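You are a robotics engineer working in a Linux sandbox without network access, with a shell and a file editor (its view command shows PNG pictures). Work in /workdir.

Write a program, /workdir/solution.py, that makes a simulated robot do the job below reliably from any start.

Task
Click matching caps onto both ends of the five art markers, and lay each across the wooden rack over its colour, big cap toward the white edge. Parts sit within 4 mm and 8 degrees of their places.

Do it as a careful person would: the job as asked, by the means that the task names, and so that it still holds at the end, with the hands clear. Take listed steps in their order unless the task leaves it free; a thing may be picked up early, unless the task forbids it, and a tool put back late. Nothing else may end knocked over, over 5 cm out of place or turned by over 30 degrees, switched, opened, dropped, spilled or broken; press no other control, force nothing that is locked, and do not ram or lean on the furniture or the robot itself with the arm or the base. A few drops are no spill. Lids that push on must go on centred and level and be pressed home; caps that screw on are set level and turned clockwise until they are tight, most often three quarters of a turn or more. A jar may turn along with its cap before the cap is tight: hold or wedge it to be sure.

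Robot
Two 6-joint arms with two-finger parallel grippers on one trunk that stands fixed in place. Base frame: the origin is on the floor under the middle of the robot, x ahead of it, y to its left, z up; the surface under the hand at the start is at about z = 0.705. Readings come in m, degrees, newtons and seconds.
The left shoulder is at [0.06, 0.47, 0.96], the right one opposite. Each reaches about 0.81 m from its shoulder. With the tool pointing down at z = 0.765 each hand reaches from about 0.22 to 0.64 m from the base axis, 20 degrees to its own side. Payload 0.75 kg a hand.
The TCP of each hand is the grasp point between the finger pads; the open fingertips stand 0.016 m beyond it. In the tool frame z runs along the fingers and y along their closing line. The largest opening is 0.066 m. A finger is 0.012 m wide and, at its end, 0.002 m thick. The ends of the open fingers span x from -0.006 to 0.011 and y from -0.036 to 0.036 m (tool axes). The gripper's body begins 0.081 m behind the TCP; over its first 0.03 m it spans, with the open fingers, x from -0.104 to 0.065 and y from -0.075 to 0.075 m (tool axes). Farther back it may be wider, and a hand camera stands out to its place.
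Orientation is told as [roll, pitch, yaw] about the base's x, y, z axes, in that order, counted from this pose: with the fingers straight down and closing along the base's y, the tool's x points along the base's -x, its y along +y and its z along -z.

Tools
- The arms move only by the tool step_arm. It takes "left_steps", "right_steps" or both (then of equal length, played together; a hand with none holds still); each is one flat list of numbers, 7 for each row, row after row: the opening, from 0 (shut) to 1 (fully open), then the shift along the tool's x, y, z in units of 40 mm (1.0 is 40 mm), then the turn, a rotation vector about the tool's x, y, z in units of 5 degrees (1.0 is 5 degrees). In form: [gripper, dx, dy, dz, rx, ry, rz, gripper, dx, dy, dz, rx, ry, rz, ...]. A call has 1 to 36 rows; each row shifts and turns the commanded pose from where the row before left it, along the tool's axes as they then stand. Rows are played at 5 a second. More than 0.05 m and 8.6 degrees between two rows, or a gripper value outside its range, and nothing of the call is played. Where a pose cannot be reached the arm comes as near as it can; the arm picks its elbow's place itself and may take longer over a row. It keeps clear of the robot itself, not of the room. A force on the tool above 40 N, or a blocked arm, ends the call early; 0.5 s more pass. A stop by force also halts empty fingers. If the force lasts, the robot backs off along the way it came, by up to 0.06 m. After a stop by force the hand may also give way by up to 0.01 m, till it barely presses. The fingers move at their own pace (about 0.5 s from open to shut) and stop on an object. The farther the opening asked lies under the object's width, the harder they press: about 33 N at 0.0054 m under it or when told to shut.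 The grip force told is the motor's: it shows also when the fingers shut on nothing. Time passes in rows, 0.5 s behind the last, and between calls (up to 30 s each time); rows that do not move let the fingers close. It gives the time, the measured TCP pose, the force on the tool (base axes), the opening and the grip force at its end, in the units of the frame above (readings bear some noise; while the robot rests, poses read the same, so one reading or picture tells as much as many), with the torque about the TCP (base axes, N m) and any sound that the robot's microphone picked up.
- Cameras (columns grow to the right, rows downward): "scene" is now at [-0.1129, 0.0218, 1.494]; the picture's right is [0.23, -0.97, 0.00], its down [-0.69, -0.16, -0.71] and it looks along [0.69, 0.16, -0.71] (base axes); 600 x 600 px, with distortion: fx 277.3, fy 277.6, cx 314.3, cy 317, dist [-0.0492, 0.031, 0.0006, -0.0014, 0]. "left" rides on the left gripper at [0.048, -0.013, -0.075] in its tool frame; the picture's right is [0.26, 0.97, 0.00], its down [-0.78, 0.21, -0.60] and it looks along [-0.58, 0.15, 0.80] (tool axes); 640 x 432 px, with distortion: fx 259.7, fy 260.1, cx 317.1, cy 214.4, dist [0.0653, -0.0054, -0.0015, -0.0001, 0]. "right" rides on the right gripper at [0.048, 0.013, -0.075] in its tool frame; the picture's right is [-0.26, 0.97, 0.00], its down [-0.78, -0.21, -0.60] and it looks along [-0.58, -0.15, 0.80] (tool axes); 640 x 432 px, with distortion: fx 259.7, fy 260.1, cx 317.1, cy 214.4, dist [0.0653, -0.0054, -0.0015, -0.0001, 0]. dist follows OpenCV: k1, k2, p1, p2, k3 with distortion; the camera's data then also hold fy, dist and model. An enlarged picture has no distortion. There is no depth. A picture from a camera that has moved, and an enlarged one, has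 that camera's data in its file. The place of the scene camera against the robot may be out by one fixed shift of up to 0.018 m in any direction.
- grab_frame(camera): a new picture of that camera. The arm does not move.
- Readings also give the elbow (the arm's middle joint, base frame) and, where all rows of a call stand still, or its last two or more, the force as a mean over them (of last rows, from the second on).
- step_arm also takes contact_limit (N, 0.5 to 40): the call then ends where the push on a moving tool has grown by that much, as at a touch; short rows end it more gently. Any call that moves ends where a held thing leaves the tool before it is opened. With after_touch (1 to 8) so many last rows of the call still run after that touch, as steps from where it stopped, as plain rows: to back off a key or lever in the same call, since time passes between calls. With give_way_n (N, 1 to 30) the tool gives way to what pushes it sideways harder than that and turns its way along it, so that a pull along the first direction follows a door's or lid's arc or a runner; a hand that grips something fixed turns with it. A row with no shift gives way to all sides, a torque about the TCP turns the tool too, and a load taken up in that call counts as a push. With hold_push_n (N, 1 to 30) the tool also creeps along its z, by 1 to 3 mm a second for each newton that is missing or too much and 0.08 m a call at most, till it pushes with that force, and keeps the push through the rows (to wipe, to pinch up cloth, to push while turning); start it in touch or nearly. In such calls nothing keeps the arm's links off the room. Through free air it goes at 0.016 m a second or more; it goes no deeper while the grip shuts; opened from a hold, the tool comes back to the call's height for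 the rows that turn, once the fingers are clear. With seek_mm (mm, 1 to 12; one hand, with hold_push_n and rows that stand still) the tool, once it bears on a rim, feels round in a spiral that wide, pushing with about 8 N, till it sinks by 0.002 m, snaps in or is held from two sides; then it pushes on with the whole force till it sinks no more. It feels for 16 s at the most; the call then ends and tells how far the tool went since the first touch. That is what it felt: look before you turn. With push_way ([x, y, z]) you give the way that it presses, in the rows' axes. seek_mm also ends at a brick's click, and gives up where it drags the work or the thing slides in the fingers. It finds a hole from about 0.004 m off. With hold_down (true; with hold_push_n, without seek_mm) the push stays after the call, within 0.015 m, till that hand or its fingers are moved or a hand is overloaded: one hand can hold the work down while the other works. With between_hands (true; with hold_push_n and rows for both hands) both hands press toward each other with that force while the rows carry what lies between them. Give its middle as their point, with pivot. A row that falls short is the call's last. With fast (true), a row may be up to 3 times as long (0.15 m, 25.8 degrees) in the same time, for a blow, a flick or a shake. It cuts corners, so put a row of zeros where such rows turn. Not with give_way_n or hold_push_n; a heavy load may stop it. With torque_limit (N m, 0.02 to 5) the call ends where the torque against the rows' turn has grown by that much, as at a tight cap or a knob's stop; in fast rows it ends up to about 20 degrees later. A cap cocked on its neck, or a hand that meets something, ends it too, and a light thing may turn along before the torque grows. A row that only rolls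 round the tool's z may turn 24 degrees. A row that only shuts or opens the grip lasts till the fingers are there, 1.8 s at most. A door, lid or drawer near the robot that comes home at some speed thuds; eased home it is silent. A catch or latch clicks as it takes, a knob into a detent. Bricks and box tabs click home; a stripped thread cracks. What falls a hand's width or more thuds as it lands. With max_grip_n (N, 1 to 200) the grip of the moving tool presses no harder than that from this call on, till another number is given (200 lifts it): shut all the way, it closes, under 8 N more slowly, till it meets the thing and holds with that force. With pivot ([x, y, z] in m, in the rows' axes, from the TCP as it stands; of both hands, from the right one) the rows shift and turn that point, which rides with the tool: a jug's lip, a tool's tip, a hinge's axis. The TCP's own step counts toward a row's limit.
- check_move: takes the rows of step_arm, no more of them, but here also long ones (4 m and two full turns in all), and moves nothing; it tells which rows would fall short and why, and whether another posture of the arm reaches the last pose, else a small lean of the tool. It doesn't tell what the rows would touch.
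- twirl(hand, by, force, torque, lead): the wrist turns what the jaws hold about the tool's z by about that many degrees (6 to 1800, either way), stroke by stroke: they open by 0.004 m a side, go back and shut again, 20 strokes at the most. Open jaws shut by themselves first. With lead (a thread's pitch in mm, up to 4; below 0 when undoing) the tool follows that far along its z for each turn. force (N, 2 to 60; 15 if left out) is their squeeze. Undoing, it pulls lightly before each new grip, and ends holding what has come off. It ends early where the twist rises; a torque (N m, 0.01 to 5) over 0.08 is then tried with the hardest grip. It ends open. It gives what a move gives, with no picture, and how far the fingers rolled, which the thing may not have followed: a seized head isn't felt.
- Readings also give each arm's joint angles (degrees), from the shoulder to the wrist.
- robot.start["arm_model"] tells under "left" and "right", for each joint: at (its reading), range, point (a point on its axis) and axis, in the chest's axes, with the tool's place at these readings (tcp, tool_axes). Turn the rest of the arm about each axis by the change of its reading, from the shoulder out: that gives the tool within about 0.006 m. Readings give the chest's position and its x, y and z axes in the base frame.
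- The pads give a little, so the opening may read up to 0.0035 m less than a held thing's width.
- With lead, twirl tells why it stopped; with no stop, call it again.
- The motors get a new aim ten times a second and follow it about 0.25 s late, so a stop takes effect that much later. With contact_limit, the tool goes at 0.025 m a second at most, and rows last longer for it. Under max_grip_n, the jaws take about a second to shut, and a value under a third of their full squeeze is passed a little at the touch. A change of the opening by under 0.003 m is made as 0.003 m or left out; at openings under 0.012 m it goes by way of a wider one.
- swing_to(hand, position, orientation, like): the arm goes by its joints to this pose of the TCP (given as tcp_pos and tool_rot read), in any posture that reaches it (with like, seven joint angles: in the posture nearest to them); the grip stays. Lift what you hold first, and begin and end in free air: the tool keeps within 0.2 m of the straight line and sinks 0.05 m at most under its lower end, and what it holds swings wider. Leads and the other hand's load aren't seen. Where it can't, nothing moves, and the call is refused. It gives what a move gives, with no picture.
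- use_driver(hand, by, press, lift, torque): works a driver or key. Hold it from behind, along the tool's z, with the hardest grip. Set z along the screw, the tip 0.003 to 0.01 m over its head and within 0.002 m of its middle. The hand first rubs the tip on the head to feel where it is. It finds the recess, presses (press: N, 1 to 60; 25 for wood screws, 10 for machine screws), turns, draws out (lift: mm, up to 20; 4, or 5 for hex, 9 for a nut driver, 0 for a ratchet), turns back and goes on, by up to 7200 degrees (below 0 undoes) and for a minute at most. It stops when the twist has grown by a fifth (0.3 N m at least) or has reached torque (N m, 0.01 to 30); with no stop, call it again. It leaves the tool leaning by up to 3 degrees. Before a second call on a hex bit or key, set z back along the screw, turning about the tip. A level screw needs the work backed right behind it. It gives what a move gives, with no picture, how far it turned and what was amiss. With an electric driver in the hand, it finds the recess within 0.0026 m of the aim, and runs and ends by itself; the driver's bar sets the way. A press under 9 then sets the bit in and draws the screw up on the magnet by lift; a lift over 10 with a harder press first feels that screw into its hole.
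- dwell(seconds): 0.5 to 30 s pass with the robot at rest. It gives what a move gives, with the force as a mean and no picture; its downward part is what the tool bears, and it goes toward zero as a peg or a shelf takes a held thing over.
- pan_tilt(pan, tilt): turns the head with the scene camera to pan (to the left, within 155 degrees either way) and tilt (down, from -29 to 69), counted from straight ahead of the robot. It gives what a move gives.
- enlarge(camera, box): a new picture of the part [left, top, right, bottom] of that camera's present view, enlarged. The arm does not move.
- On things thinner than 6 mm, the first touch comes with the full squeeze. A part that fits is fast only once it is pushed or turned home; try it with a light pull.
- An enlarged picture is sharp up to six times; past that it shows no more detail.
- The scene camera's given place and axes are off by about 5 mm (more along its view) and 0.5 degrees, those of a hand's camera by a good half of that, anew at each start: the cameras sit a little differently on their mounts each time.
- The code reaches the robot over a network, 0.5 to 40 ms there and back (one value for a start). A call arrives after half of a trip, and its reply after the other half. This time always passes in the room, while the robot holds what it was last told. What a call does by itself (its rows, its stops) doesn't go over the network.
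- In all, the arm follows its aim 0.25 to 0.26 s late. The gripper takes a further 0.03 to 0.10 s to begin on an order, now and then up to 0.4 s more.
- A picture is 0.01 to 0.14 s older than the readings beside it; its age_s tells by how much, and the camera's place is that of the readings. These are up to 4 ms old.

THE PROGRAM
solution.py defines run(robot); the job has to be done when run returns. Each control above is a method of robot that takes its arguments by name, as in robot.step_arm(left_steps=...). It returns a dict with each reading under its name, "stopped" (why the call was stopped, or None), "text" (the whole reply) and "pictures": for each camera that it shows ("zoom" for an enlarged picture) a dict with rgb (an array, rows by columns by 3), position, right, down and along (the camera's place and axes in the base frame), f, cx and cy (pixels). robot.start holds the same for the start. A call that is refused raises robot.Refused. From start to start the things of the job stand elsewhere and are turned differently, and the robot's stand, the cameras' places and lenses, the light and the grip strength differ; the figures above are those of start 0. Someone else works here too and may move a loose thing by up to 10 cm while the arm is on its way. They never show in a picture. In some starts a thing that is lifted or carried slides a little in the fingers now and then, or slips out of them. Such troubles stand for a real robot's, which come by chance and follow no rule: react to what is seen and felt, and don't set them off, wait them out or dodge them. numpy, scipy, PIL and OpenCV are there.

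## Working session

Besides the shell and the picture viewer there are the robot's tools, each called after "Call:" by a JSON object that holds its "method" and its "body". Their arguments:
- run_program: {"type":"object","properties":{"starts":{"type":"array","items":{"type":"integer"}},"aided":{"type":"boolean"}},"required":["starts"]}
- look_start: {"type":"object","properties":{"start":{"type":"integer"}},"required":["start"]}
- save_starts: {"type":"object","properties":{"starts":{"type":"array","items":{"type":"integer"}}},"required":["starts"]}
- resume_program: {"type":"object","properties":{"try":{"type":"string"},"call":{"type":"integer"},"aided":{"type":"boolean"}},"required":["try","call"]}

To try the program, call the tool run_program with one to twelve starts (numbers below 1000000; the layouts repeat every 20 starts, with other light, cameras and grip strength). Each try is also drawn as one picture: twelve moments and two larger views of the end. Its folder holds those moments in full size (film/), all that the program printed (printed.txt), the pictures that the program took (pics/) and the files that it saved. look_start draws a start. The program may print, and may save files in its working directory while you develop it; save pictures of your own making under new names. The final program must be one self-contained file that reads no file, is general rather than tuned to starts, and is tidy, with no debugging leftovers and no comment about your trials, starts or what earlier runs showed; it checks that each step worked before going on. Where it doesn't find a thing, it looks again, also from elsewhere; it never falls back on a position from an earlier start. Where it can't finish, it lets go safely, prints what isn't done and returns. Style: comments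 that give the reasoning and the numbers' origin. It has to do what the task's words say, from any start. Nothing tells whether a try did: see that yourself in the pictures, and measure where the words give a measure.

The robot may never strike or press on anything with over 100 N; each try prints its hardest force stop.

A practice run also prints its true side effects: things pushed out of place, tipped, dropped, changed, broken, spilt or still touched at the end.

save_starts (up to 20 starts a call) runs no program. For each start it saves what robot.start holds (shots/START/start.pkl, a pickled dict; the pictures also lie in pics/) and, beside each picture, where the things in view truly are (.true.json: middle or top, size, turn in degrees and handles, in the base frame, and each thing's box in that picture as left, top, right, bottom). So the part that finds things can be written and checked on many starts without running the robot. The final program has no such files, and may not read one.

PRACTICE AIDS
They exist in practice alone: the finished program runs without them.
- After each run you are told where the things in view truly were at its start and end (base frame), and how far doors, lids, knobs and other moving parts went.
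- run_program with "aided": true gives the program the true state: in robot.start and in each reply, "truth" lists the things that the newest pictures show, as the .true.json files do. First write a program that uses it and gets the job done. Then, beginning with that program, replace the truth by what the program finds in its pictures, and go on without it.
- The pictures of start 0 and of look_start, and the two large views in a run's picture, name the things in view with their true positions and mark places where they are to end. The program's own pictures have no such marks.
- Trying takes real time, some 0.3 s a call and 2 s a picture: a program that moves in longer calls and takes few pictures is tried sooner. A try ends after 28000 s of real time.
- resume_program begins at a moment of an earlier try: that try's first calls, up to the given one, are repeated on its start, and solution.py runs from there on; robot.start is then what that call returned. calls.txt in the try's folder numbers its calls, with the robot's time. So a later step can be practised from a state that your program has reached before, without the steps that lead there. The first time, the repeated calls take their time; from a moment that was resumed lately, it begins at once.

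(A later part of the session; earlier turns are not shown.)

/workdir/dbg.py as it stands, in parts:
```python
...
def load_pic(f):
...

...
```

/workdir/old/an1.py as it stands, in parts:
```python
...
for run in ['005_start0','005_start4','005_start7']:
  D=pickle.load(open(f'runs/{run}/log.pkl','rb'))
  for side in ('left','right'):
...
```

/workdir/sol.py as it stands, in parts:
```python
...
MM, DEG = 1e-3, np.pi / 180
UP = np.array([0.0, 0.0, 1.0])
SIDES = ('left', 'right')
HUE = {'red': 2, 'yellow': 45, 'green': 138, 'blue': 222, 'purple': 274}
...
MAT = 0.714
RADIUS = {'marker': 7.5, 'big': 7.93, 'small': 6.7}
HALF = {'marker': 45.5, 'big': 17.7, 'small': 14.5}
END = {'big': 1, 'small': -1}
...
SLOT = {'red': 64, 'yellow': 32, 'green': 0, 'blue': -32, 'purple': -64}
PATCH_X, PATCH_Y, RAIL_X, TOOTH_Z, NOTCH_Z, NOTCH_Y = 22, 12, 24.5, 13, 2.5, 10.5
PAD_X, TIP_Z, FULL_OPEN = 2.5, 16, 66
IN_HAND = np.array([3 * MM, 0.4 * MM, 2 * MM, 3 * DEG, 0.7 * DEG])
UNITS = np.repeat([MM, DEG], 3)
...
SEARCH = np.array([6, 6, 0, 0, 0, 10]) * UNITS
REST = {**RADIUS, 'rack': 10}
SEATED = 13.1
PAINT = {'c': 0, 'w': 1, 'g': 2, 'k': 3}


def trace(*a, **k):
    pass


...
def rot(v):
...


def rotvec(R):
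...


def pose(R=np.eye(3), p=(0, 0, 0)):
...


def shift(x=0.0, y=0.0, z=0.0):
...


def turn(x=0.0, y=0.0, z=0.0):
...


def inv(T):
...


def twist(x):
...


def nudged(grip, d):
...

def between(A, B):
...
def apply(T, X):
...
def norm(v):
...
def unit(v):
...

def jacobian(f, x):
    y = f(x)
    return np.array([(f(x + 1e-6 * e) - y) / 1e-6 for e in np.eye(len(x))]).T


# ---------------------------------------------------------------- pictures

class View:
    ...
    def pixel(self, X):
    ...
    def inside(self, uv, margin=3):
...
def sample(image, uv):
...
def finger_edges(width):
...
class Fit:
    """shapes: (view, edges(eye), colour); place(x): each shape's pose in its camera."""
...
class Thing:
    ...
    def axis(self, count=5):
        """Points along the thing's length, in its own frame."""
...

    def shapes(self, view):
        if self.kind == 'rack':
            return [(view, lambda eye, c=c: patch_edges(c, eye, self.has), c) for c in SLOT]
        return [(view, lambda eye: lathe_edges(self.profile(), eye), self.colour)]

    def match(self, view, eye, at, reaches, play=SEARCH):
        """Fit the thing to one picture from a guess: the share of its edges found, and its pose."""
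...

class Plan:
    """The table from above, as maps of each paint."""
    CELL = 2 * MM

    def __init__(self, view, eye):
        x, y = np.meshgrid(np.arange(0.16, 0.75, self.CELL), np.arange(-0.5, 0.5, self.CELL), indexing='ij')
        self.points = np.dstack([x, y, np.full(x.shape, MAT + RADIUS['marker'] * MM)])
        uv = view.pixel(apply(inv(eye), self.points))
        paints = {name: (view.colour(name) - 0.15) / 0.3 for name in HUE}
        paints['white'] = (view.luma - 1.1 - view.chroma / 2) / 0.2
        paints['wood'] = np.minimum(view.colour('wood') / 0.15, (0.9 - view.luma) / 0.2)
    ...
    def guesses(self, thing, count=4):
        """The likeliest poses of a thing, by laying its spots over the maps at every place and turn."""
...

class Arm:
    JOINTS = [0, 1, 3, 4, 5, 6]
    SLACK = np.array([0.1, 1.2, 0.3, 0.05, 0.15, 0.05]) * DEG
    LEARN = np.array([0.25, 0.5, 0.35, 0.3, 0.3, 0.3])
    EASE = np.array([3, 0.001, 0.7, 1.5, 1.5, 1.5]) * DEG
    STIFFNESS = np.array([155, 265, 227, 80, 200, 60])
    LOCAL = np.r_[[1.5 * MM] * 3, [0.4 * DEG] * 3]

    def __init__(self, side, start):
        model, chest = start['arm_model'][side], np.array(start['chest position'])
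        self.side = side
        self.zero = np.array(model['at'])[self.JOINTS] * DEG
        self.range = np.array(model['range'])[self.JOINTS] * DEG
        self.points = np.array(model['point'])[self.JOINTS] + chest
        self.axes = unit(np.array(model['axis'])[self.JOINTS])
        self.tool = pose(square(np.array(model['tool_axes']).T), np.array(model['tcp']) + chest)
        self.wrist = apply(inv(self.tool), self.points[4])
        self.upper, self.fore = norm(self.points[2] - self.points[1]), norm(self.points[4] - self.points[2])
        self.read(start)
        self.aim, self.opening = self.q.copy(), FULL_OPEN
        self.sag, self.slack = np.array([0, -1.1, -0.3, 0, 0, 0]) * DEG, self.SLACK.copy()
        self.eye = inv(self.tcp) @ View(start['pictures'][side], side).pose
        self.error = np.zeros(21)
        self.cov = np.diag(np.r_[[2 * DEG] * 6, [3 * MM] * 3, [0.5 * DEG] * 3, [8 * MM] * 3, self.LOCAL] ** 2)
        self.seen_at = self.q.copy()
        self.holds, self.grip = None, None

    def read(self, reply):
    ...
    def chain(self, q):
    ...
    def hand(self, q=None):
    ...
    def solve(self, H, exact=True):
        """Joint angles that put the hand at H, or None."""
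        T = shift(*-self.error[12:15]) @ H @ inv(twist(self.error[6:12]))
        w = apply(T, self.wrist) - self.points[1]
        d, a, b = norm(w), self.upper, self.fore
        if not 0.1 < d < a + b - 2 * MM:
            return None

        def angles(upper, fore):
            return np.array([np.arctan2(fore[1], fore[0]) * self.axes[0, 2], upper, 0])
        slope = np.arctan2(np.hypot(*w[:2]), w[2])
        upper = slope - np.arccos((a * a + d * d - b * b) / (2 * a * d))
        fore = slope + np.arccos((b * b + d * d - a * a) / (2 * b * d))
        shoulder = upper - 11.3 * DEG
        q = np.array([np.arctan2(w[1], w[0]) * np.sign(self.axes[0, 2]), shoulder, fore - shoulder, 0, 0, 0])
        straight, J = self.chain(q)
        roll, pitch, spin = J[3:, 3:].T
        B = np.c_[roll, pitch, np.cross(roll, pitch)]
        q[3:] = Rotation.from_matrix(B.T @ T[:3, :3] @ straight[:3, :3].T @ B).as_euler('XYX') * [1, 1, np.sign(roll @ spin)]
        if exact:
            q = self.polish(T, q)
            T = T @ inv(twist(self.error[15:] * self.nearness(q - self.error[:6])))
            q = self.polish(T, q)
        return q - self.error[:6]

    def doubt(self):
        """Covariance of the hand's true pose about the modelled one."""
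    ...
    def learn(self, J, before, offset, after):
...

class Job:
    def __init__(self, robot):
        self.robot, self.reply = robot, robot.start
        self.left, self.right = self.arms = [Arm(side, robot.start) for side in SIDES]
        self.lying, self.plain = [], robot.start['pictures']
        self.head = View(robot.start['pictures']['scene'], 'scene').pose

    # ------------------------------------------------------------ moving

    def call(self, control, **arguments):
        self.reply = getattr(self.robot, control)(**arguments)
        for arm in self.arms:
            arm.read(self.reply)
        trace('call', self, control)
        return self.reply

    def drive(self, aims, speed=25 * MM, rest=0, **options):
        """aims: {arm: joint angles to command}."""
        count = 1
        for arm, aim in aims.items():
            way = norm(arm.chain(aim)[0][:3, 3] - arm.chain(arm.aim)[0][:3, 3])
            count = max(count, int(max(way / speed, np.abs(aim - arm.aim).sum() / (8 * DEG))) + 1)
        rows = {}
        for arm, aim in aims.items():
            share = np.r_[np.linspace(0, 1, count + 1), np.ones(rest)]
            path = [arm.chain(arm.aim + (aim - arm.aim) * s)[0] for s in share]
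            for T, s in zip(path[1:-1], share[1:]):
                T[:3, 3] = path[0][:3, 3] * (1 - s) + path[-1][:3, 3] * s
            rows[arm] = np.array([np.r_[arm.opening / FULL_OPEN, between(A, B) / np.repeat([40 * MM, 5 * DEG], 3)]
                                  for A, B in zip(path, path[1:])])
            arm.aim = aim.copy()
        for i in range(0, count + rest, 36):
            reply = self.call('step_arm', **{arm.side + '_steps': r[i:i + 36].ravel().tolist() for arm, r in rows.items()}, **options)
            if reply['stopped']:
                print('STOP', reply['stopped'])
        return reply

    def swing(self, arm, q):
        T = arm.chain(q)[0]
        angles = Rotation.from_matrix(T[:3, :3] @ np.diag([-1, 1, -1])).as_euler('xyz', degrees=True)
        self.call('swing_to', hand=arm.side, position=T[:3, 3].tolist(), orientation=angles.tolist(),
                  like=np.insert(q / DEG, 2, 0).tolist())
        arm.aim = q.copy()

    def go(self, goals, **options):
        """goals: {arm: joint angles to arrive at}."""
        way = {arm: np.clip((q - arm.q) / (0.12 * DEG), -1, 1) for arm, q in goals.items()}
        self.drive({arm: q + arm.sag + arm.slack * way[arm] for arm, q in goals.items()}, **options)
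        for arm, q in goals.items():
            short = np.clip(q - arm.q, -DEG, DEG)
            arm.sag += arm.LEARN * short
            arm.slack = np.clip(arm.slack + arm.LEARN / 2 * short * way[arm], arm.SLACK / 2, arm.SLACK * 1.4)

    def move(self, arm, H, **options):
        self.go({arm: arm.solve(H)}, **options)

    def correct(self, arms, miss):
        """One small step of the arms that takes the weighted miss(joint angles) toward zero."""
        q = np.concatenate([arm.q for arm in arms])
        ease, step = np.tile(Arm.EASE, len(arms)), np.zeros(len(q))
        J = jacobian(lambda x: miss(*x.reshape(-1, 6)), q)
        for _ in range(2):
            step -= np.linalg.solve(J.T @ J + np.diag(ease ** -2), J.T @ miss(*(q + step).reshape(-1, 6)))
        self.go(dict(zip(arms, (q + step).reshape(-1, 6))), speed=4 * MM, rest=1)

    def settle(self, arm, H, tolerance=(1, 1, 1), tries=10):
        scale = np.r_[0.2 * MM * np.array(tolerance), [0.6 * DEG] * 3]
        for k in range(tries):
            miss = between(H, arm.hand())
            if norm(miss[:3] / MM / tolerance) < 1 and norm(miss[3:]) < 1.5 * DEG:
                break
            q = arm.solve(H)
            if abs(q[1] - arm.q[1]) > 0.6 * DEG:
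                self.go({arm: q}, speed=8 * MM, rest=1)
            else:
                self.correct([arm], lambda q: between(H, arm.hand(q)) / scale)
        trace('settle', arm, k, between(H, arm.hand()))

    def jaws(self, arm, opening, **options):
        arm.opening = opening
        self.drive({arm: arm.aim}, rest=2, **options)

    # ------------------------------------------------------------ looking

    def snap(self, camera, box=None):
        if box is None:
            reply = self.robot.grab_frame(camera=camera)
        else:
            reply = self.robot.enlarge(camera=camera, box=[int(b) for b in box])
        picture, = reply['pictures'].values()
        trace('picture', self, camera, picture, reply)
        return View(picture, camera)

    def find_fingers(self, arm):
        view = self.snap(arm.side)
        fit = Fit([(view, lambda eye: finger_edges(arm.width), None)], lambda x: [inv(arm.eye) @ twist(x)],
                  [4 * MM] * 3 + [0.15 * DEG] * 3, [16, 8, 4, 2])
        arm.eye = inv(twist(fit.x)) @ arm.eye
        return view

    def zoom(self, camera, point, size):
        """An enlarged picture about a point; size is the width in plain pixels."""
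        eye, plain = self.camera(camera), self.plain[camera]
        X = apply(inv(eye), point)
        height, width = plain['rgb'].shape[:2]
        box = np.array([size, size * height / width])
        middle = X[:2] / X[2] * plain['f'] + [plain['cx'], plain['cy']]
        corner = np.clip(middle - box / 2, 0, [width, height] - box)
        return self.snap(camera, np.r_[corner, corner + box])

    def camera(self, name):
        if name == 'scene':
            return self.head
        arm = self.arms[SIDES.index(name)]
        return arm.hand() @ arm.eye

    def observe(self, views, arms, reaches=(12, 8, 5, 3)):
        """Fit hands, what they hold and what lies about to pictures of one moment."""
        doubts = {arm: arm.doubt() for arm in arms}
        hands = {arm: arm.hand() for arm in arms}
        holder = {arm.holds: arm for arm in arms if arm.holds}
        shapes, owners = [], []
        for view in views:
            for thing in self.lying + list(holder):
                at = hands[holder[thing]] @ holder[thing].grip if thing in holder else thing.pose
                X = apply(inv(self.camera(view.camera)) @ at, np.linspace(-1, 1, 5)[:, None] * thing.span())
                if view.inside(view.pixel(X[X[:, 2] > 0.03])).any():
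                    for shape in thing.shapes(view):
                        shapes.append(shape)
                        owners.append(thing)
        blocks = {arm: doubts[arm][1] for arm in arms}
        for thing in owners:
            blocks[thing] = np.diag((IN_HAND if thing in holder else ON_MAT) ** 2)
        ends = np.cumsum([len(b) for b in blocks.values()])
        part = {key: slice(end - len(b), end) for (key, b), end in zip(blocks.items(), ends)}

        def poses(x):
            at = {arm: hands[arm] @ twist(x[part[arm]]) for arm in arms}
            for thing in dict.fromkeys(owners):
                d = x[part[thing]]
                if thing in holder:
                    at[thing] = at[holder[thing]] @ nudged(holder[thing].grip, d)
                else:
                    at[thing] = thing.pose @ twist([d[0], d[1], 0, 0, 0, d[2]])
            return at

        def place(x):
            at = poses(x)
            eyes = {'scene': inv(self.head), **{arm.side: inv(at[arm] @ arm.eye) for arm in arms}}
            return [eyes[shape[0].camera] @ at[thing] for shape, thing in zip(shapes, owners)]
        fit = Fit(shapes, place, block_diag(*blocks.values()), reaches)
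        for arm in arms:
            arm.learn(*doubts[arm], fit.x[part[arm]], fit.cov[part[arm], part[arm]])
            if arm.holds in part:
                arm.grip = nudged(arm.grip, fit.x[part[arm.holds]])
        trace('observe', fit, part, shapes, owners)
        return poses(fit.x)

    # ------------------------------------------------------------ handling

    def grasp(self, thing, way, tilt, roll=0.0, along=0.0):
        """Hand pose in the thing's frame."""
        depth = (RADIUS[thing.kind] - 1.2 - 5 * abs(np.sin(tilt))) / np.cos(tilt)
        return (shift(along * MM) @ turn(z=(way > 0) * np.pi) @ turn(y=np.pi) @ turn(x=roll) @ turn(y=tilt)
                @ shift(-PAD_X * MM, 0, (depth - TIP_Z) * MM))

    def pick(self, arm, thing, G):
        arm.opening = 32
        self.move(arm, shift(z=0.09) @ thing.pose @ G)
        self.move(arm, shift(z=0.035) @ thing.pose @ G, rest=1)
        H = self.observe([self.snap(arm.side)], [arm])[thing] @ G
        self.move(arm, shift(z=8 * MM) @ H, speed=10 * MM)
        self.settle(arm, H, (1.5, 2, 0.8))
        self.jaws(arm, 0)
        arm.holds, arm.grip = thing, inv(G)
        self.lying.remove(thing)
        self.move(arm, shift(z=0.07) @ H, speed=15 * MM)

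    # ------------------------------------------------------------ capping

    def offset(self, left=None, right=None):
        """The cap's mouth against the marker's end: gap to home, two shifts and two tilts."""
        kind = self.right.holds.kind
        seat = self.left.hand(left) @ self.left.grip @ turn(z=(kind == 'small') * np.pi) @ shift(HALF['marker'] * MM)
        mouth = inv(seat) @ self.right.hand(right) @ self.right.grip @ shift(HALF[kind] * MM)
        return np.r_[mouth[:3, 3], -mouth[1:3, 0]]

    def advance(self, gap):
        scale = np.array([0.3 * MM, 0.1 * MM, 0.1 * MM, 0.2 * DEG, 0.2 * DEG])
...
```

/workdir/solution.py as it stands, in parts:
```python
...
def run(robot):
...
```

```bash
cd /workdir && python3 - <<'EOF'
s=open('sol.py').read()
a=s.index('class Job:')
head=s[:a]
head=head.replace("""
        def angles(upper, fore):
            return np.array([np.arctan2(fore[1], fore[0]) * self.axes[0, 2], upper, 0])
""","")
head=head.replace("""        return q - self.error[:6]

    def doubt""","""        q = q - self.error[:6]
        return q if self.room(q) > 0 else None

    def room(self, q):
        return np.minimum(q - self.range[:, 0], self.range[:, 1] - q).min()

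    def outline(self):
        \"\"\"Points on the hand and on what it holds, in the tool frame.\"\"\"
        load = [apply(self.grip, self.holds.axis(2))] if self.holds else []
        return np.vstack([hand_points(self.opening)] + load)

    def doubt""")
head=head.replace("""        self.holds, self.grip = None, None
""","""        self.holds, self.grip, self.knows_fingers = None, None, False
        self.outward = 1 if side == 'left' else -1
""")
head=head.replace("""    def shapes(self, view):
        if self.kind == 'rack':""","""    def distance(self, points):
        \"\"\"How far the nearest of some points is from the thing.\"\"\"
        X = apply(inv(self.pose), points) / MM
        if self.kind == 'rack':
            boxes = [([-40, -84, -10], [54, 84, 0])] + [([x - 4, -80, 0], [x + 4, 80, TOOTH_Z]) for x in (-28.5, 28.5)]
        else:
            boxes = [self.axis(2) / MM]
        return min(norm(X - np.clip(X, *box)).min() for box in boxes) * MM - RADIUS.get(self.kind, 0) * MM

    def shapes(self, view):
        if self.kind == 'rack':""")
head=head.replace("""class Arm:""","""def hand_points(opening):
    fingers = [[x, s * (opening / 2 + 2 + 0.37 * up), TIP_Z - up]
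               for up in (0, 4, 8, 12, 16, 22, 30, 45) for x in (-2.5 - 0.33 * up, PAD_X, 7.5 + 0.21 * up) for s in (1, -1)]
    body = [[x, s * y, z] for x, y, z in ((65, 35, -68), (25, 75, -81), (-25, 75, -81), (-62, 30, -95), (-115, 30, -95))
            for s in (1, 0.5, 0, -0.5, -1)]
    return np.array(fingers + body) * MM


def grip_for(kind, way, tilt, roll=0.0):
    \"\"\"Pose in the hand of a thing taken off the mat.\"\"\"
    r = RADIUS[kind]
    depth = ((r - 0.8 - (r + 2) * abs(np.sin(roll))) / np.cos(roll) - 5 * abs(np.sin(tilt))) / np.cos(tilt)
    return inv(turn(z=(way > 0) * np.pi) @ turn(y=np.pi) @ turn(y=tilt) @ shift(-PAD_X * MM, 0, (depth - TIP_Z) * MM))


def hand_at(place, grip, roll):
    return place @ turn(x=roll) @ inv(grip)


def seat(kind):
    \"\"\"The end of the barrel that takes this cap, in the marker's frame, with x pointing outward.\"\"\"
    return turn(z=(kind == 'small') * np.pi) @ shift(HALF['marker'] * MM)


def slot(colour):
    return shift(0, SLOT[colour] * MM, SEATED * MM)


class Arm:""")
head=head.replace("""def trace(""","""class Trouble(Exception):
    \"\"\"A step didn't work out.\"\"\"


def trace(""")
head=head.replace("SEATED = 13.1\n","SEATED = 13.1\nMEETING = (0.39, 0, 0.79)\nNIB = {'big': 30, 'small': 25}\nGUIDE = {'big': 11, 'small': 8}\n")
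job='''class Job:
    def __init__(self, robot):
        self.robot, self.reply, self.plain = robot, robot.start, robot.start['pictures']
        self.left, self.right = self.arms = [Arm(side, robot.start) for side in SIDES]
        self.rack = Thing('rack', None)
        self.markers = [Thing('marker', colour) for colour in HUE]
        self.caps = {(kind, colour): Thing(kind, colour) for kind in END for colour in HUE}
        self.head, self.levelled, self.clicked = None, False, False

    def loose(self):
        """All that is neither in a hand nor on a marker."""
        caps = [self.caps[kind, marker.colour] for marker in self.markers for kind in END if kind not in marker.has]
        return [thing for thing in [self.rack] + self.markers + caps if all(thing is not arm.holds for arm in self.arms)]

    def lying(self):
        return [thing for thing in self.loose() if thing.seen]

    # ------------------------------------------------------------ moving

    def call(self, control, **arguments):
        self.reply = getattr(self.robot, control)(**arguments)
        for arm in self.arms:
            arm.read(self.reply)
        self.clicked |= 'snap' in str(self.reply.get('heard'))
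        trace('call', self, control)
        return self.reply

    def drive(self, aims, speed=25 * MM, rest=0):
        """aims: {arm: joint angles to command}."""
        count = 1
        for arm, aim in aims.items():
            way = norm(arm.chain(aim)[0][:3, 3] - arm.chain(arm.aim)[0][:3, 3])
            count = max(count, int(max(way / speed, np.abs(aim - arm.aim).sum() / (8 * DEG))) + 1)
        rows, share = {}, np.r_[np.linspace(0, 1, count + 1), np.ones(rest)]
        for arm, aim in aims.items():
            path = np.array([arm.chain(arm.aim + (aim - arm.aim) * s)[0] for s in share])
            path[:, :3, 3] = np.outer(1 - share, path[0, :3, 3]) + np.outer(share, path[-1, :3, 3])
            lowest = (path[:, 2, :3] @ arm.outline().T).min(1)
            path[:, 2, 3] += np.maximum(lowest[0] * (1 - share) + lowest[-1] * share - lowest, 0)
            rows[arm] = np.array([np.r_[arm.opening / FULL_OPEN, between(A, B) / np.repeat([40 * MM, 5 * DEG], 3)]
                                  for A, B in zip(path, path[1:])])
            arm.aim = aim.copy()
        for i in range(0, count + rest, 36):
            reply = self.call('step_arm', **{arm.side + '_steps': r[i:i + 36].ravel().tolist() for arm, r in rows.items()})
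            if reply['stopped']:
                for arm in aims:
                    arm.aim = arm.q.copy()
                raise Trouble(reply['stopped'])
        for arm in self.arms:
            if arm.holds and arm.width < 8:
                raise Trouble(f'the {arm.holds} has left the hand')

    def swing(self, arm, H):
        q = arm.solve(H)
        T = arm.chain(q)[0]
        angles = Rotation.from_matrix(T[:3, :3] @ DOWN[:3, :3]).as_euler('xyz', degrees=True)
        self.call('swing_to', hand=arm.side, position=T[:3, 3].tolist(), orientation=angles.tolist(),
                  like=np.insert(q / DEG, 2, 0).tolist())
        arm.aim = q

    def go(self, goals, **options):
        """goals: {arm: joint angles to arrive at}."""
        if any(q is None for q in goals.values()):
            raise Trouble('out of reach')
        way = {arm: np.clip((q - arm.q) / (0.12 * DEG), -1, 1) for arm, q in goals.items()}
        self.drive({arm: q + arm.sag + arm.slack * way[arm] for arm, q in goals.items()}, **options)
        for arm, q in goals.items():
            short = np.clip(q - arm.q, -DEG, DEG)
            arm.sag += arm.LEARN * short
            arm.slack = np.clip(arm.slack + arm.LEARN / 2 * short * way[arm], arm.SLACK / 2, arm.SLACK * 1.4)

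    def move(self, hands, **options):
        self.go({arm: arm.solve(H) for arm, H in hands.items()}, **options)

    def correct(self, arms, miss):
        """One small step of the arms that takes the weighted miss(joint angles) toward zero."""
        q = np.concatenate([arm.q for arm in arms])
        ease, step = np.tile(Arm.EASE, len(arms)), np.zeros(len(q))
        J = jacobian(lambda x: miss(*x.reshape(-1, 6)), q)
        for _ in range(2):
            step -= np.linalg.solve(J.T @ J + np.diag(ease ** -2), J.T @ miss(*(q + step).reshape(-1, 6)))
        self.go(dict(zip(arms, (q + step).reshape(-1, 6))), speed=4 * MM, rest=1)

    def settle(self, arm, H, tolerance):
        scale = np.r_[0.2 * MM * np.array(tolerance), [0.6 * DEG] * 3]
        for k in range(8):
            miss = between(H, arm.hand())
            if norm(miss[:3] / MM / tolerance) < 1 and norm(miss[3:]) < 1.5 * DEG:
                break
            q = arm.solve(H)
            if q is None or abs(q[1] - arm.q[1]) > 0.6 * DEG:
                self.go({arm: q}, speed=8 * MM, rest=1)
            else:
                self.correct([arm], lambda q: between(H, arm.hand(q)) / scale)
        trace('settle', arm, k, between(H, arm.hand()))

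    def jaws(self, arm, opening):
        arm.opening = opening
        self.drive({arm: arm.aim}, rest=2)

    def let_go(self, arm):
        """Open just enough and draw the fingers back along their length."""
        arm.holds = None
        self.jaws(arm, 23)
        self.move({arm: arm.hand() @ shift(z=-0.02)}, speed=6 * MM)
        self.move({arm: shift(z=0.02) @ arm.hand() @ shift(z=-0.035)})

    def aside(self, arm):
        """Where a hand is out of the other's way and out of the head's view: with a load, still over the mat."""
        if not arm.holds:
            return shift(0.3, 0.5 * arm.outward, 0.95) @ DOWN
        H = arm.hand()
        H[:3, 3] = np.clip(H[0, 3], 0.33, 0.45), 0.24 * arm.outward, 0.79
        return H

    def make_room(self, *arms):
        far = {arm: self.aside(arm) for arm in arms if norm(self.aside(arm)[:3, 3] - arm.hand()[:3, 3]) > 0.04}
        if far:
            self.move(far)

    # ------------------------------------------------------------ looking

    def picture(self, camera, middle=None, size=None):
        """A plain picture, or an enlarged square about a direction (both as tangents of the view angle)."""
        if middle is None:
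            reply = self.robot.grab_frame(camera=camera)
        else:
            plain = self.plain[camera]
            size = round(size * plain['f'])
            corner = np.multiply(middle, plain['f']) + [plain['cx'], plain['cy']] - size / 2
            left, top = np.clip(corner, 0, np.array(plain['rgb'].shape[1::-1]) - size).astype(int).tolist()
            reply = self.robot.enlarge(camera=camera, box=[left, top, left + size, top + size])
        picture, = reply['pictures'].values()
        trace('picture', self, camera, picture, reply)
        return picture

    def wrist_view(self, arm):
        view = View(self.picture(arm.side), arm.side)
        if not arm.knows_fingers and not arm.holds:
            fit = Fit([(view, lambda eye: finger_edges(arm.width), None)], lambda x: [inv(arm.eye) @ twist(x)],
                      [4 * MM] * 3 + [0.15 * DEG] * 3, [16, 8, 4, 2])
            trace('fingers', arm.side, fit.hits, fit.tried, fit.x / UNITS)
            if fit.hits[0] > 0.6 * fit.tried[0]:
                arm.eye, arm.knows_fingers = inv(twist(fit.x)) @ arm.eye, True
        return view

    def close_up(self, point):
        X = apply(inv(self.head), point)
        return View(self.picture('scene', X[:2] / X[2], 0.36), 'scene')

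    def overview(self):
        """Three enlarged pictures of the table, joined into one."""
        f, centre, joined = 1250, np.array([850, 250]), np.zeros((600, 1700, 3), np.uint8)
        for across in (-0.44, 0.44, 0):
            tile = self.picture('scene', (across, 0.04), 0.48)
            scale = f / tile['f']
            cv2.warpAffine(tile['rgb'], np.c_[scale * np.eye(2), centre - scale * np.array([tile['cx'], tile['cy']])],
                           joined.shape[1::-1], joined, cv2.INTER_CUBIC, cv2.BORDER_TRANSPARENT)
        return View({**tile, 'rgb': joined, 'f': f, 'cx': centre[0], 'cy': centre[1]}, 'scene')

    def survey(self):
        self.make_room(*self.arms)
        view = self.overview()
        if self.head is None:
            self.head = view.pose
        plan = Plan(view, self.head)
        for thing in self.loose():
            self.locate(thing, view, plan)
        if not self.levelled and len(self.lying()) > 8:
            self.level(view)

    def locate(self, thing, view, plan):
        """Confirm a thing where it was, or else search the whole table for it."""
        if thing.pose is not None:
            share, at = thing.match(view, self.head, thing.pose, (8, 4, 3))
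            if share > GOOD[thing.kind]:
                thing.pose, thing.seen = at, True
                trace('same', str(thing), round(share, 2))
                return
        flips = (0, np.pi) if thing.kind == 'marker' else (0,)
        found = [thing.match(view, self.head, at @ turn(z=flip), (10, 5, 3)) for at in plan.guesses(thing) for flip in flips]
        share, at = max(found, key=lambda match: match[0], default=(0, None))
        thing.seen = share > ENOUGH[thing.kind]
        trace('found', str(thing), np.round([f[0] for f in found], 2), at is not None and at[:3, 3] / MM)
        if thing.seen:
            thing.pose, thing.mouth_seen = at, False

    def level(self, view):
        """Correct the head camera's height and lean by the known sizes of what lies on the level mat."""
        things = self.lying()
        shapes, owners = zip(*[(shape, i) for i, thing in enumerate(things) for shape in thing.shapes(view)])

        def poses(x):
            head = pose(rot([x[0], x[1], 0]) @ self.head[:3, :3], self.head[:3, 3] + UP * x[2])
            return head, [thing.pose @ twist(d) for thing, d in zip(things, x[3:].reshape(-1, 6))]

        def place(x):
            head, at = poses(x)
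            return [inv(head) @ at[i] for i in owners]
        play = [np.maximum(thing.play, 5 * SEARCH) for thing in things]
        fit = Fit(shapes, place, np.r_[0.5 * DEG, 0.5 * DEG, 12 * MM, np.ravel(play)], (5, 3, 3))
        trace('level', fit.x[:3] / [DEG, DEG, MM], np.sqrt(np.diag(fit.cov))[:3] / [DEG, DEG, MM], np.round(fit.hits / fit.tried, 2))
        self.head, at = poses(fit.x)
        for thing, T in zip(things, at):
            thing.pose = T
        self.levelled = True

    def camera(self, name):
        if name == 'scene':
            return self.head
        arm = self.arms[SIDES.index(name)]
        return arm.hand() @ arm.eye

    def rough_offset(self, arm, view, cov):
        """Of many possible errors of the hand, the one that lays most coloured spots on their colour."""
        errors = np.random.default_rng(0).multivariate_normal(np.zeros(6), cov, 4000)
        score = -0.05 * np.sum(errors @ np.linalg.inv(cov) * errors, 1)
        for colour in HUE:
            spots = [apply(thing.pose, np.array([x, y, 0]) * MM)
                     for thing in self.lying() for x, y, paint, sign in thing.spots() if paint == colour and sign > 0]
            X = apply(inv(arm.hand()), np.reshape(spots, (-1, 3)))
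            X = X[(apply(inv(arm.eye), X)[:, 2] > 0.05) & (norm(X) < 0.3)]
            if len(X):
                X = apply(inv(arm.eye), X - errors[:, None, :3] - np.cross(errors[:, None, 3:], X))
                uv = view.pixel(X)
                glow = cv2.GaussianBlur(np.clip(view.colour(colour) / 0.4, 0, 1), (0, 0), 5)
                score += np.sum(sample(glow, uv) * view.inside(uv), 1)
        return errors[score.argmax()]

    def observe(self, views, arms, reaches=(12, 8, 5, 3)):
        """Fit hands, what they hold and what lies about to pictures of one moment."""
        doubts = {arm: arm.doubt() for arm in arms}
        hands = {arm: arm.hand() for arm in arms}
        holder = {arm.holds: arm for arm in arms if arm.holds}
        shapes, owners = [], []
        for view in views:
            for thing in self.lying() + list(holder):
                at = hands[holder[thing]] @ holder[thing].grip if thing in holder else thing.pose
                X = apply(inv(self.camera(view.camera)) @ at, thing.axis())
                if view.inside(view.pixel(X[X[:, 2] > 0.03])).any() and (view.camera == 'scene' or norm(X).min() < 0.35):
                    for shape in thing.shapes(view):
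                        shapes.append(shape)
                        owners.append(thing)
        if not shapes:
            return {}, {}
        blocks = {arm: doubts[arm][1] for arm in arms}
        for thing in owners:
            blocks[thing] = np.diag((IN_HAND if thing in holder else thing.play) ** 2)
        ends = np.cumsum([len(b) for b in blocks.values()])
        part = {key: slice(end - len(b), end) for (key, b), end in zip(blocks.items(), ends)}

        def poses(x):
            at = {arm: hands[arm] @ twist(x[part[arm]]) for arm in arms}
            for thing in dict.fromkeys(owners):
                d = x[part[thing]]
                at[thing] = at[holder[thing]] @ nudged(holder[thing].grip, d) if thing in holder else thing.pose @ twist(d)
            return at

        def place(x):
            at = poses(x)
            eyes = {'scene': inv(self.head), **{arm.side: inv(at[arm] @ arm.eye) for arm in arms}}
            return [eyes[shape[0].camera] @ at[thing] for shape, thing in zip(shapes, owners)]
        guess = np.zeros(ends[-1])
        if len(views) == 1 and np.trace(blocks[arms[0]][:3, :3]) > (6 * MM) ** 2:
            guess[:6] = self.rough_offset(arms[0], views[0], blocks[arms[0]])
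            reaches = (16,) + reaches
        fit = Fit(shapes, place, block_diag(*blocks.values()), reaches, guess)
        for arm in arms:
            arm.learn(*doubts[arm], fit.x[part[arm]], fit.cov[part[arm], part[arm]])
            if arm.holds in part:
                arm.grip = nudged(arm.grip, fit.x[part[arm.holds]])
        trace('observe', fit, part, shapes, owners)
        own = {thing: np.array([owner is thing for owner in owners]) for thing in owners}
        return poses(fit.x), {thing: fit.hits[k].sum() / max(fit.tried[k].sum(), 30) for thing, k in own.items()}

    def sight(self, arm, thing):
        """Where a lying thing is, by the wrist camera."""
        view = self.wrist_view(arm)
        at, share = self.observe([view], [arm])
        trace('sight', str(thing), round(share.get(thing, 0), 2))
        for cap in self.caps.values():
            if share.get(cap, 0) > 0.6 and cap is not arm.holds and not cap.mouth_seen:
                cap.find_mouth(view, inv(self.camera(arm.side)) @ at[cap])
        if share.get(thing, 0) < 0.3:
            raise Trouble(f'the {thing} is not where it was')
        return at[thing]

    # ------------------------------------------------------------ planning

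    def strain(self, arm, H, opening=None, target=None):
        """How awkward a hand pose is: about 1 is fine, over 10 isn't to be tried."""
        q = arm.solve(H, exact=False)
        if q is None or q[2] < 27 * DEG or arm.room(q) < 5 * DEG:
            return np.inf
        strain = max(46 - q[2] / DEG, 0) ** 2 / 100 + max(15 - arm.room(q) / DEG, 0) ** 2 / 50
        if opening is not None:
            points = apply(H, hand_points(opening))
            near = [thing.distance(points) for thing in self.lying()
                    if thing is not target and norm(thing.pose[:3, 3] - H[:3, 3]) < 0.25]
            gap = min(near + [points[-25:, 2].min() - MAT - 15 * MM]) / MM
            strain += max(4 - gap, 0) ** 2 / 4
        return strain

    def grasps(self, arm, thing):
        """Ways to take a lying thing, as (strain, grip, roll)."""
        found = []
        for way in (1, -1) if thing.kind == 'marker' else (1,):
            for tilt in np.arange(-35, 36, 5) * DEG:
                options = []
                for roll in np.arange(-20, 21, 5) * DEG:
                    grip = grip_for(thing.kind, way, tilt, roll)
                    strain = self.strain(arm, hand_at(thing.pose, grip, roll), 2 * RADIUS[thing.kind] + 10, thing)
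                    options.append((strain + (tilt / (25 * DEG)) ** 2 + (roll / (13 * DEG)) ** 2, grip, roll))
                found.append(min(options, key=first))
        return sorted(found, key=first)

    def berth(self, arm, place, grip, target=None):
        """The easiest roll for laying a held thing at a place, as (strain, roll)."""
        return min((self.strain(arm, hand_at(place, grip, roll), 23, target) + (roll / (25 * DEG)) ** 2, roll)
                   for roll in np.arange(-35, 36, 5) * DEG)

    # ------------------------------------------------------------ handling

    def peek(self, arm, thing):
        """Look at a thing and its neighbours from beyond one end."""
        def strain(H):
            return self.strain(arm, H) + 10 * (1 + H[2, 2])
        H = min((hand_at(thing.pose, grip_for(thing.kind, way, tilt * DEG), roll * DEG) @ shift(z=-0.1)
                 for way in (1, -1) for tilt in (-20, -30) for roll in range(-40, 41, 10)), key=strain)
        arm.opening = FULL_OPEN
        self.move({arm: H}, rest=1)
        self.sight(arm, thing)

    def pick(self, arm, thing, grip, roll):
        arm.opening = 2 * RADIUS[thing.kind] + 10
        above = hand_at(thing.pose, grip, roll) @ shift(z=-0.035)
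        self.move({arm: shift(z=0.02) @ above @ shift(z=-0.02)})
        self.move({arm: above}, rest=1)
        H = hand_at(self.sight(arm, thing), grip, roll)
        self.move({arm: H @ shift(z=-8 * MM)}, speed=10 * MM)
        self.settle(arm, H, (1.5, 2, 0.8))
        arm.holds, arm.grip = thing, grip
        self.jaws(arm, 0)
        self.move({arm: shift(z=0.06) @ H}, speed=15 * MM, rest=1)
        self.observe([self.wrist_view(arm)], [arm])

    def put(self, arm, place, roll):
        self.move({arm: hand_at(shift(z=12 * MM) @ place, arm.grip, roll)}, speed=12 * MM)
        self.settle(arm, hand_at(shift(z=6 * MM) @ place, arm.grip, roll), (2, 2, 3))
        self.settle(arm, hand_at(shift(z=1 * MM) @ place, arm.grip, roll), (1.5, 1.5, 1.2))
        arm.holds.pose = place
        self.let_go(arm)

    def shelve(self, arm):
        marker = arm.holds
        self.make_room(*(other for other in self.arms if other is not arm))
        place = self.rack.pose @ slot(marker.colour)
        strain, roll = self.berth(arm, place, arm.grip)
        trace('shelve', arm.side, strain, roll / DEG)
        self.move({arm: hand_at(shift(z=0.055) @ place, arm.grip, roll)})
        self.move({arm: hand_at(shift(z=0.035) @ place, arm.grip, roll)}, rest=1)
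        self.put(arm, self.sight(arm, self.rack) @ slot(marker.colour), roll)
        self.rack.has.add(marker.colour)

    # ------------------------------------------------------------ capping

    def offset(self, left=None, right=None):
        """The cap's mouth against the marker's end: gap to home, two shifts and two tilts."""
        kind = self.right.holds.kind
        end = self.left.hand(left) @ self.left.grip @ seat(kind)
        mouth = inv(end) @ self.right.hand(right) @ self.right.grip @ shift(HALF[kind] * MM)
        return np.r_[mouth[:3, 3], -mouth[1:3, 0]]

    def advance(self, gap, stray=1.8):
        """Bring the cap onto the marker's axis at this gap (mm); tell whether it got there."""
        scale = np.array([0.3 * MM, 0.1 * MM, 0.1 * MM, 0.2 * DEG, 0.2 * DEG])
        for _ in range(4):
            self.correct(self.arms, lambda left, right: (self.offset(left, right) - [gap * MM, 0, 0, 0, 0]) / scale)
            off = self.offset() / MM
            trace('advance', gap, off[:3], self.offset()[3:] / DEG)
            if abs(off[0] - gap) < 2.5 and norm(off[1:3]) < stray:
                return True
        return off[0] - gap < 4

    def watch(self):
        end = self.left.hand() @ self.left.grip @ seat(self.right.holds.kind)
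        views = [self.wrist_view(arm) for arm in self.arms] + [self.close_up(end[:3, 3])]
        self.observe(views, self.arms)
        trace('watch', self.offset()[:3] / MM, self.offset()[3:] / DEG)

    def meeting(self, kind, yaw, left_grip, right_grip):
        end = shift(*MEETING) @ turn(z=yaw)
        return {self.left: end @ turn(x=-48 * DEG) @ inv(seat(kind)) @ inv(left_grip),
                self.right: end @ turn(x=45 * DEG) @ shift((NIB[kind] + 25 + HALF[kind]) * MM) @ turn(z=np.pi) @ inv(right_grip)}

    def meet(self):
        kind = self.right.holds.kind
        options = [(yaw, self.meeting(kind, yaw * DEG, self.left.grip, self.right.grip)) for yaw in range(-30, 31, 10)]
        yaw, hands = min(options, key=lambda o: (o[0] / 20) ** 2 + sum(self.strain(arm, H) for arm, H in o[1].items()))
        trace('meet', yaw)
        self.move({arm: shift(0, 0.07 * arm.outward, 0.02) @ H for arm, H in hands.items()})
        self.move(hands, speed=12 * MM)
        for arm, H in hands.items():
            self.settle(arm, H, (4, 4, 4))
        self.advance(NIB[kind] + 15, 4)

    def slide_on(self):
        kind = self.right.holds.kind
        self.advance(NIB[kind] + 7)
        self.watch()
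        self.advance(NIB[kind] + 4, 1.2)
        for gaps in (np.linspace(NIB[kind] + 1, NIB[kind] - 5, 3), np.linspace(NIB[kind] - 6, GUIDE[kind], 5)):
            if not all(self.advance(gap) for gap in gaps):
                return False
            self.watch()
        return True

    def press(self):
        """Push cap and marker together, ever harder, until they click."""
        end = self.left.hand() @ self.left.grip @ seat(self.right.holds.kind)
        start, per_newton = {arm: arm.aim.copy() for arm in self.arms}, {}
        for arm in self.arms:
            push = end[:3, 0] * arm.outward
            per_newton[arm] = arm.chain(arm.q)[1].T @ np.r_[push, np.cross(end[:3, 3] - arm.hand()[:3, 3], push)] / arm.STIFFNESS
        self.clicked = False
        for force in range(2, 36, 2):
            self.drive({arm: start[arm] + per_newton[arm] * force for arm in self.arms}, speed=3 * MM, rest=1)
            trace('press', force, self.offset()[:3] / MM, self.offset()[3:] / DEG, self.reply['left_contact_force'], self.reply['right_contact_force'])
            if self.clicked or (force >= 10 and self.offset()[0] > 4 * MM):
                break
        self.drive({arm: arm.q + arm.sag for arm in self.arms}, speed=8 * MM, rest=1)
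        return self.clicked

    def click(self):
        self.meet()
        for _ in range(3):
            if self.slide_on() and self.press():
                self.left.holds.has.add(self.right.holds.kind)
                return
        raise Trouble(f'the {self.right.holds} does not click on')

    # ------------------------------------------------------------ the job

    def by_cap(self, kind, grip):
        """The marker's pose in a hand that holds it by this cap."""
        return grip @ shift(HALF[kind] * MM) @ turn(z=np.pi) @ inv(seat(kind))

    def finish(self, marker):
        left, right = self.arms
        place = self.rack.pose @ slot(marker.colour)
        caps = [self.caps[kind, marker.colour] for kind in END if kind not in marker.has]
        for cap in caps:
            if not cap.mouth_seen:
                self.peek(right, cap)
        if not left.knows_fingers:
            self.peek(left, marker)
        options = [(strain + self.berth(left, place, grip, marker)[0], grip, roll) for strain, grip, roll in self.grasps(left, marker)]
        strain, grip, roll = min(options, key=first)
        trace('plan', str(marker), strain, np.arcsin(grip[2, 0]) / DEG, grip[0, 0], roll / DEG)
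        self.pick(left, marker, grip, roll)
        for cap in caps:
            self.make_room(left)
            strain, grip, roll = self.grasps(right, cap)[0]
            trace('plan', str(cap), strain, np.arcsin(grip[2, 0]) / DEG, roll / DEG)
            self.pick(right, cap, grip, roll)
            self.click()
            self.let_go(right)
        self.shelve(left)

    def begin(self):
        for arm in self.arms:
            self.swing(arm, self.aside(arm))
        self.call('pan_tilt', pan=0, tilt=53)
'''
head=head.replace("SIDES = (","DOWN = np.diag([-1.0, 1, -1, 1])\nSIDES = (")
head=head.replace("SEATED = 13.1\n","SEATED = 13.1\nGOOD = {'rack': 0.6, 'marker': 0.7, 'big': 0.75, 'small': 0.75}\nENOUGH = {'rack': 0.4, 'marker': 0.55, 'big': 0.62, 'small': 0.62}\n")
head=head.replace("def jacobian(","def first(option):\n    return option[0]\n\n\ndef jacobian(")
head=head.replace("""

class Plan:""","""
    def find_mouth(self, view, at):
        \"\"\"If the end of a cap that faces the camera is a dark bore, it is the mouth. at: the cap's pose in the camera.\"\"\"
        eye, half, r = inv(at)[:3, 3], HALF[self.kind] * MM, RADIUS[self.kind] * MM
        end = np.array([np.sign(eye[0]) * half, 0, 0])
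        if abs(eye[0]) - half < np.sin(18 * DEG) * norm(eye - end):
            return
        ring = np.array([[0, np.cos(a), np.sin(a)] for a in np.linspace(0, 2 * np.pi, 12, endpoint=False)])
        face, rim = (view.pixel(apply(at, end + k * r * ring)) for k in (0.35, 0.9))
        side = view.pixel(apply(at, np.outer(np.linspace(-0.7, 0.7, 12), end) + r * unit(eye * [0, 1, 1])))
        face, rim, side = (np.median(sample(view.colour(self.colour), uv[None])) for uv in (face, rim, side))
        trace('mouth', str(self), eye[0] > 0, np.round([face / rim, face / side, side], 2))
        self.mouth_seen = True
        if (face < 0.7 * rim) != (eye[0] > 0):
            self.pose = self.pose @ turn(z=np.pi)


class Plan:""")
open('sol.py','w').write(head+job)
EOF
cat > ts.py <<'EOF'
import sys,glob,time
from dbg import *
import sol
def tr(kind,*a):
    if kind in('level','fingers','sight'): print(' ',kind,*a)
    if kind=='mouth': print('   ',*a,end=';')
    if kind=='observe': f=a[0]; print('  obs',f.x[:6]/UNITS,f.hits.sum(),f.tried.sum())
sol.trace=tr
class Fake:
    def __init__(s,run):
        s.log=pickle.load(open(f'runs/{run}/log.pkl','rb')); s.pics=[load_pic(f) for f in sorted(glob.glob(f'runs/{run}/pics/*.png'))[4:]]
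        s.start=pickle.load(open(f'shots/{run.split("start")[1]}/start.pkl','rb')); z=s.pics; z[1],z[2]=z[2],z[1]
    def enlarge(s,**k): return {'pictures':{'x':s.pics.pop(0)}}
    grab_frame=enlarge
for st in map(int,sys.argv[1:]):
    r=Fake(f'016_start{st}'); j=Job(r); j.make_room=lambda *a:0; print('start',st); t0=time.time(); j.survey()
    T={str(t):t for t in r.log['lying']}; E=np.array([t.pose[:3,3]-T[str(t)].pose[:3,3] for t in j.lying()])/MM
    print('  n',len(E),'rack',E[0],rotvec(j.rack.pose[:3,:3].T@turn(z=np.arctan2(j.rack.pose[1,0],j.rack.pose[0,0]))[:3,:3])/DEG,'markers',E[1:6].mean(0),'caps',E[6:].mean(0),E[6:].std(0),round(time.time()-t0,1))
    last=None
    for e in r.log['log']:
        if e['kind']=='call': last=e['r']
        elif e['cam']!='scene':
            for a in j.arms: a.read(last)
            a=j.arms[SIDES.index(e['cam'])]
            for c in j.caps.values(): c.mouth_seen=False
            try: j.sight(a,j.rack)
            except Trouble: pass
    print('  mouths y',[int(np.sign(c.pose[1,0])) for c in j.caps.values()])
EOF
python3 ts.py 0 5 6 9 | cut -c1-420
```

```text
start 0
  level [ 0.18 -0.13 -3.25] [0.13 0.3  3.02] [0.47 0.48 0.79 0.79 0.79 0.83 0.87 0.86 0.85 0.82 0.95 1.   1.   1.   0.95 1.   0.96 1.   0.97 0.95]
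  n 16 rack [0.04 0.31 0.17] [ 0.62 -0.35 -0.  ] markers [-1.71 -0.66 -0.  ] caps [ 1.85 -1.06 -0.18] [0.7  0.91 0.12] 1.7
  fingers left [46] [72] [-1.26 -3.4   4.91 -0.03  0.    0.04]
  obs [ 2.11  3.15 -7.12 -1.66 -2.86 -3.96] 786 1089
  sight rack 0.67
  fingers right [69] [72] [-0.87  4.61 -1.08 -0.04  0.03  0.03]
  obs [ 4.26 -0.62 -1.39 -0.47 -0.27 -1.75] 603 658
  sight rack 0.8
    big red cap False [1.29 0.51 1.21];    big yellow cap False [1.26 0.5  1.52];    big green cap False [1.18 0.56 0.59];    big blue cap False [1.26 0.52 0.98];    big purple cap False [1.19 0.53 0.69];  obs [ 1.28  2.36 -1.04  0.76 -0.4  -0.29] 295 315
  sight rack 0
    small red cap True [1.21 0.59 1.  ];    small yellow cap True [1.2  0.67 1.35];    small green cap True [1.35 0.61 0.5 ];    small blue cap True [1.2  0.61 0.77];    small purple cap True [1.31 0.58 0.58];  obs [ 0.99 -1.31  0.06 -0.07 -0.15  0.04] 583 693
  sight rack 0
    big red cap False [1.32 0.39 1.03];    big blue cap False [1.21 0.47 0.86];    big purple cap False [1.38 0.4  0.58];    small red cap True [1.12 0.42 1.2 ];    small yellow cap True [1.14 0.46 1.47];    small green cap True [1.32 0.46 0.62];    small blue cap True [1.23 0.49 0.79];    small purple cap True [0.95 0.43 0.67];  mouths y [1, 1, 1, 1, 1, 1, 1, 1, 1, 1]
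start 5
  level [ 0.1  -0.14 -1.69] [0.12 0.29 3.13] [0.5  0.72 1.   1.   1.   0.83 0.83 0.85 0.81 0.8  1.   0.97 1.   1.   0.99 1.   0.99 1.   1.   1.  ]
  n 16 rack [12.64 13.37 -0.07] [-1.01  1.14 -0.01] markers [ 8.53 11.47 -0.  ] caps [12.06 10.22 -0.18] [0.97 1.02 0.12] 1.6
  fingers left [46] [72] [ 4.05  0.82  1.56 -0.06  0.01  0.07]
  obs [12.92  3.31 -1.91  1.78  3.38  3.62] 592 828
  sight rack 0
  fingers right [43] [72] [ 0.62  1.75  0.69 -0.03  0.02  0.02]
  obs [ -6.16 -10.43   8.8    2.46   2.1   -0.22] 396 630
  sight rack 0.07
    big red cap False [1.26 0.44 1.18];    big yellow cap False [1.18 0.45 1.48];    big green cap False [1.29 0.53 0.54];    big blue cap False [1.17 0.47 0.92];    big purple cap False [1.12 0.45 0.67];  fingers right [54] [72] [ 0.67  1.73  0.54 -0.03  0.02  0.02]
  obs [ 4.66  5.96 -8.5  -1.94 -2.35  1.65] 312 338
  sight rack 0
    small red cap True [1.29 0.6  1.01];    small yellow cap True [1.48 0.7  1.34];    small green cap True [1.35 0.58 0.56];    small blue cap True [1.33 0.63 0.79];    small purple cap True [1.37 0.61 0.59];  obs [ 2.01  1.13  0.34 -0.12  0.44  0.16] 613 693
  sight rack 0
    big red cap False [1.25 0.38 1.13];    big green cap False [1.47 0.39 0.55];    big blue cap False [1.23 0.41 0.91];    big purple cap False [1.32 0.38 0.66];    small red cap True [1.01 0.37 1.15];    small yellow cap True [1.12 0.41 1.43];    small green cap True [1.17 0.41 0.61];    small blue cap True [1.05 0.43 0.78];    small purple cap True [1.07 0.39 0.64];  mouths y [1, 1, 1, 1, 1, 1, 1, 1, 1, 1]
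start 6
  level [-0.47 -0.16 -4.3 ] [0.13 0.29 2.9 ] [0.47 0.68 0.81 0.97 0.96 0.79 0.87 0.82 0.81 0.81 0.93 1.   0.72 0.97 0.84 0.84 0.92 0.9  0.95 0.84]
  n 16 rack [11.01 -1.52 -0.77] [-0.49  0.28 -0.  ] markers [ 8.09 -2.73 -0.  ] caps [10.   -3.37 -0.18] [0.34 0.77 0.12] 1.7
  fingers left [50] [72] [ 0.66  5.27  3.44 -0.04 -0.    0.05]
  obs [ 1.59  7.12 -0.5  -0.98  1.2   0.13] 610 819
  sight rack 0
  fingers right [42] [72] [ 1.57  0.61  2.3  -0.08  0.03  0.11]
  obs [ 2.24 -7.13 -1.76  0.99  0.55 -5.52] 409 637
  sight rack 0.12
    big red cap False [1.19 0.46 1.3 ];    big yellow cap False [1.23 0.47 1.61];    big green cap False [1.32 0.53 0.57];    big blue cap False [1.21 0.46 1.03];    big purple cap False [1.17 0.45 0.75];  fingers right [72] [72] [ 1.61  0.63  2.48 -0.11  0.04  0.19]
  obs [ 1.43  3.78  0.12  0.43 -0.71 -0.24] 309 315
  sight rack 0
    small red cap True [1.27 0.58 1.05];    small yellow cap True [1.24 0.6  1.44];    small green cap True [1.49 0.57 0.53];    small blue cap True [1.27 0.56 0.85];    small purple cap True [1.31 0.57 0.61];  obs [ 1.74  0.28  2.03 -0.34  0.22 -0.1 ] 575 693
  sight rack 0
    big red cap False [1.33 0.4  1.18];    big blue cap False [1.31 0.42 1.02];    big purple cap False [1.26 0.4  0.67];    small red cap True [1.09 0.41 1.23];    small yellow cap True [1.14 0.41 1.53];    small green cap True [1.15 0.41 0.65];    small blue cap True [1.12 0.44 0.88];    small purple cap True [1.03 0.39 0.69];  mouths y [1, 1, 1, 1, 1, 1, 1, 1, 1, 1]
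start 9
  level [-0.27  0.11  4.08] [0.15 0.29 2.77] [0.5  0.57 0.46 0.76 0.78 0.83 0.87 0.84 0.86 0.81 0.92 1.   0.77 0.83 0.83 0.98 0.96 0.79 0.88 0.84]
  n 16 rack [ 2.46 -9.38 -0.12] [-4.12 -1.38  0.05] markers [ 6.35 -9.37 -0.  ] caps [  1.27 -11.84  -0.19] [0.87 1.36 0.12] 1.7
  fingers left [46] [72] [ 0.78  0.06  1.54  0.01 -0.01 -0.01]
  obs [-5.8   0.72 -0.41  2.48  0.07  3.33] 652 1006
  sight rack 0.45
  fingers right [45] [72] [ 3.26  0.34 -2.3   0.07  0.01 -0.07]
  obs [11.6   3.62 -6.86 -0.79 -2.3   4.12] 389 564
  sight rack 0.1
    big red cap False [1.24 0.51 1.31];    big green cap False [1.13 0.53 0.62];    big blue cap False [1.1  0.51 1.04];    big purple cap False [1.07 0.48 0.73];  obs [ 1.58  1.85 -1.25 -0.94  0.3   0.85] 307 326
  sight rack 0
    small yellow cap True [ nan 0.   1.48];    small green cap True [1.28 0.57 0.55];    small blue cap True [1.16 0.54 0.86];    small purple cap True [1.22 0.55 0.62];  obs [ 3.18 -2.53 -1.51 -0.09 -0.46  0.17] 587 679
  sight rack 0
    big red cap False [1.29 0.43 1.15];    big green cap False [1.61 0.54 0.51];    big blue cap False [1.33 0.49 0.97];    big purple cap False [1.3  0.4  0.63];    small red cap False [0.97 0.4  1.26];    small yellow cap True [1.05 0.42 1.49];    small green cap True [1.26 0.46 0.62];    small blue cap True [0.99 0.44 0.84];    small purple cap True [ nan 0.   0.71];  mouths y [1, 1, 1, 1, 1, 1, 1, 1, 1, 1]/workdir/sol.py:352: RuntimeWarning: invalid value encountered in scalar divide
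  trace('mouth', str(self), eye[0] > 0, np.round([face / rim, face / side, side], 2))
```

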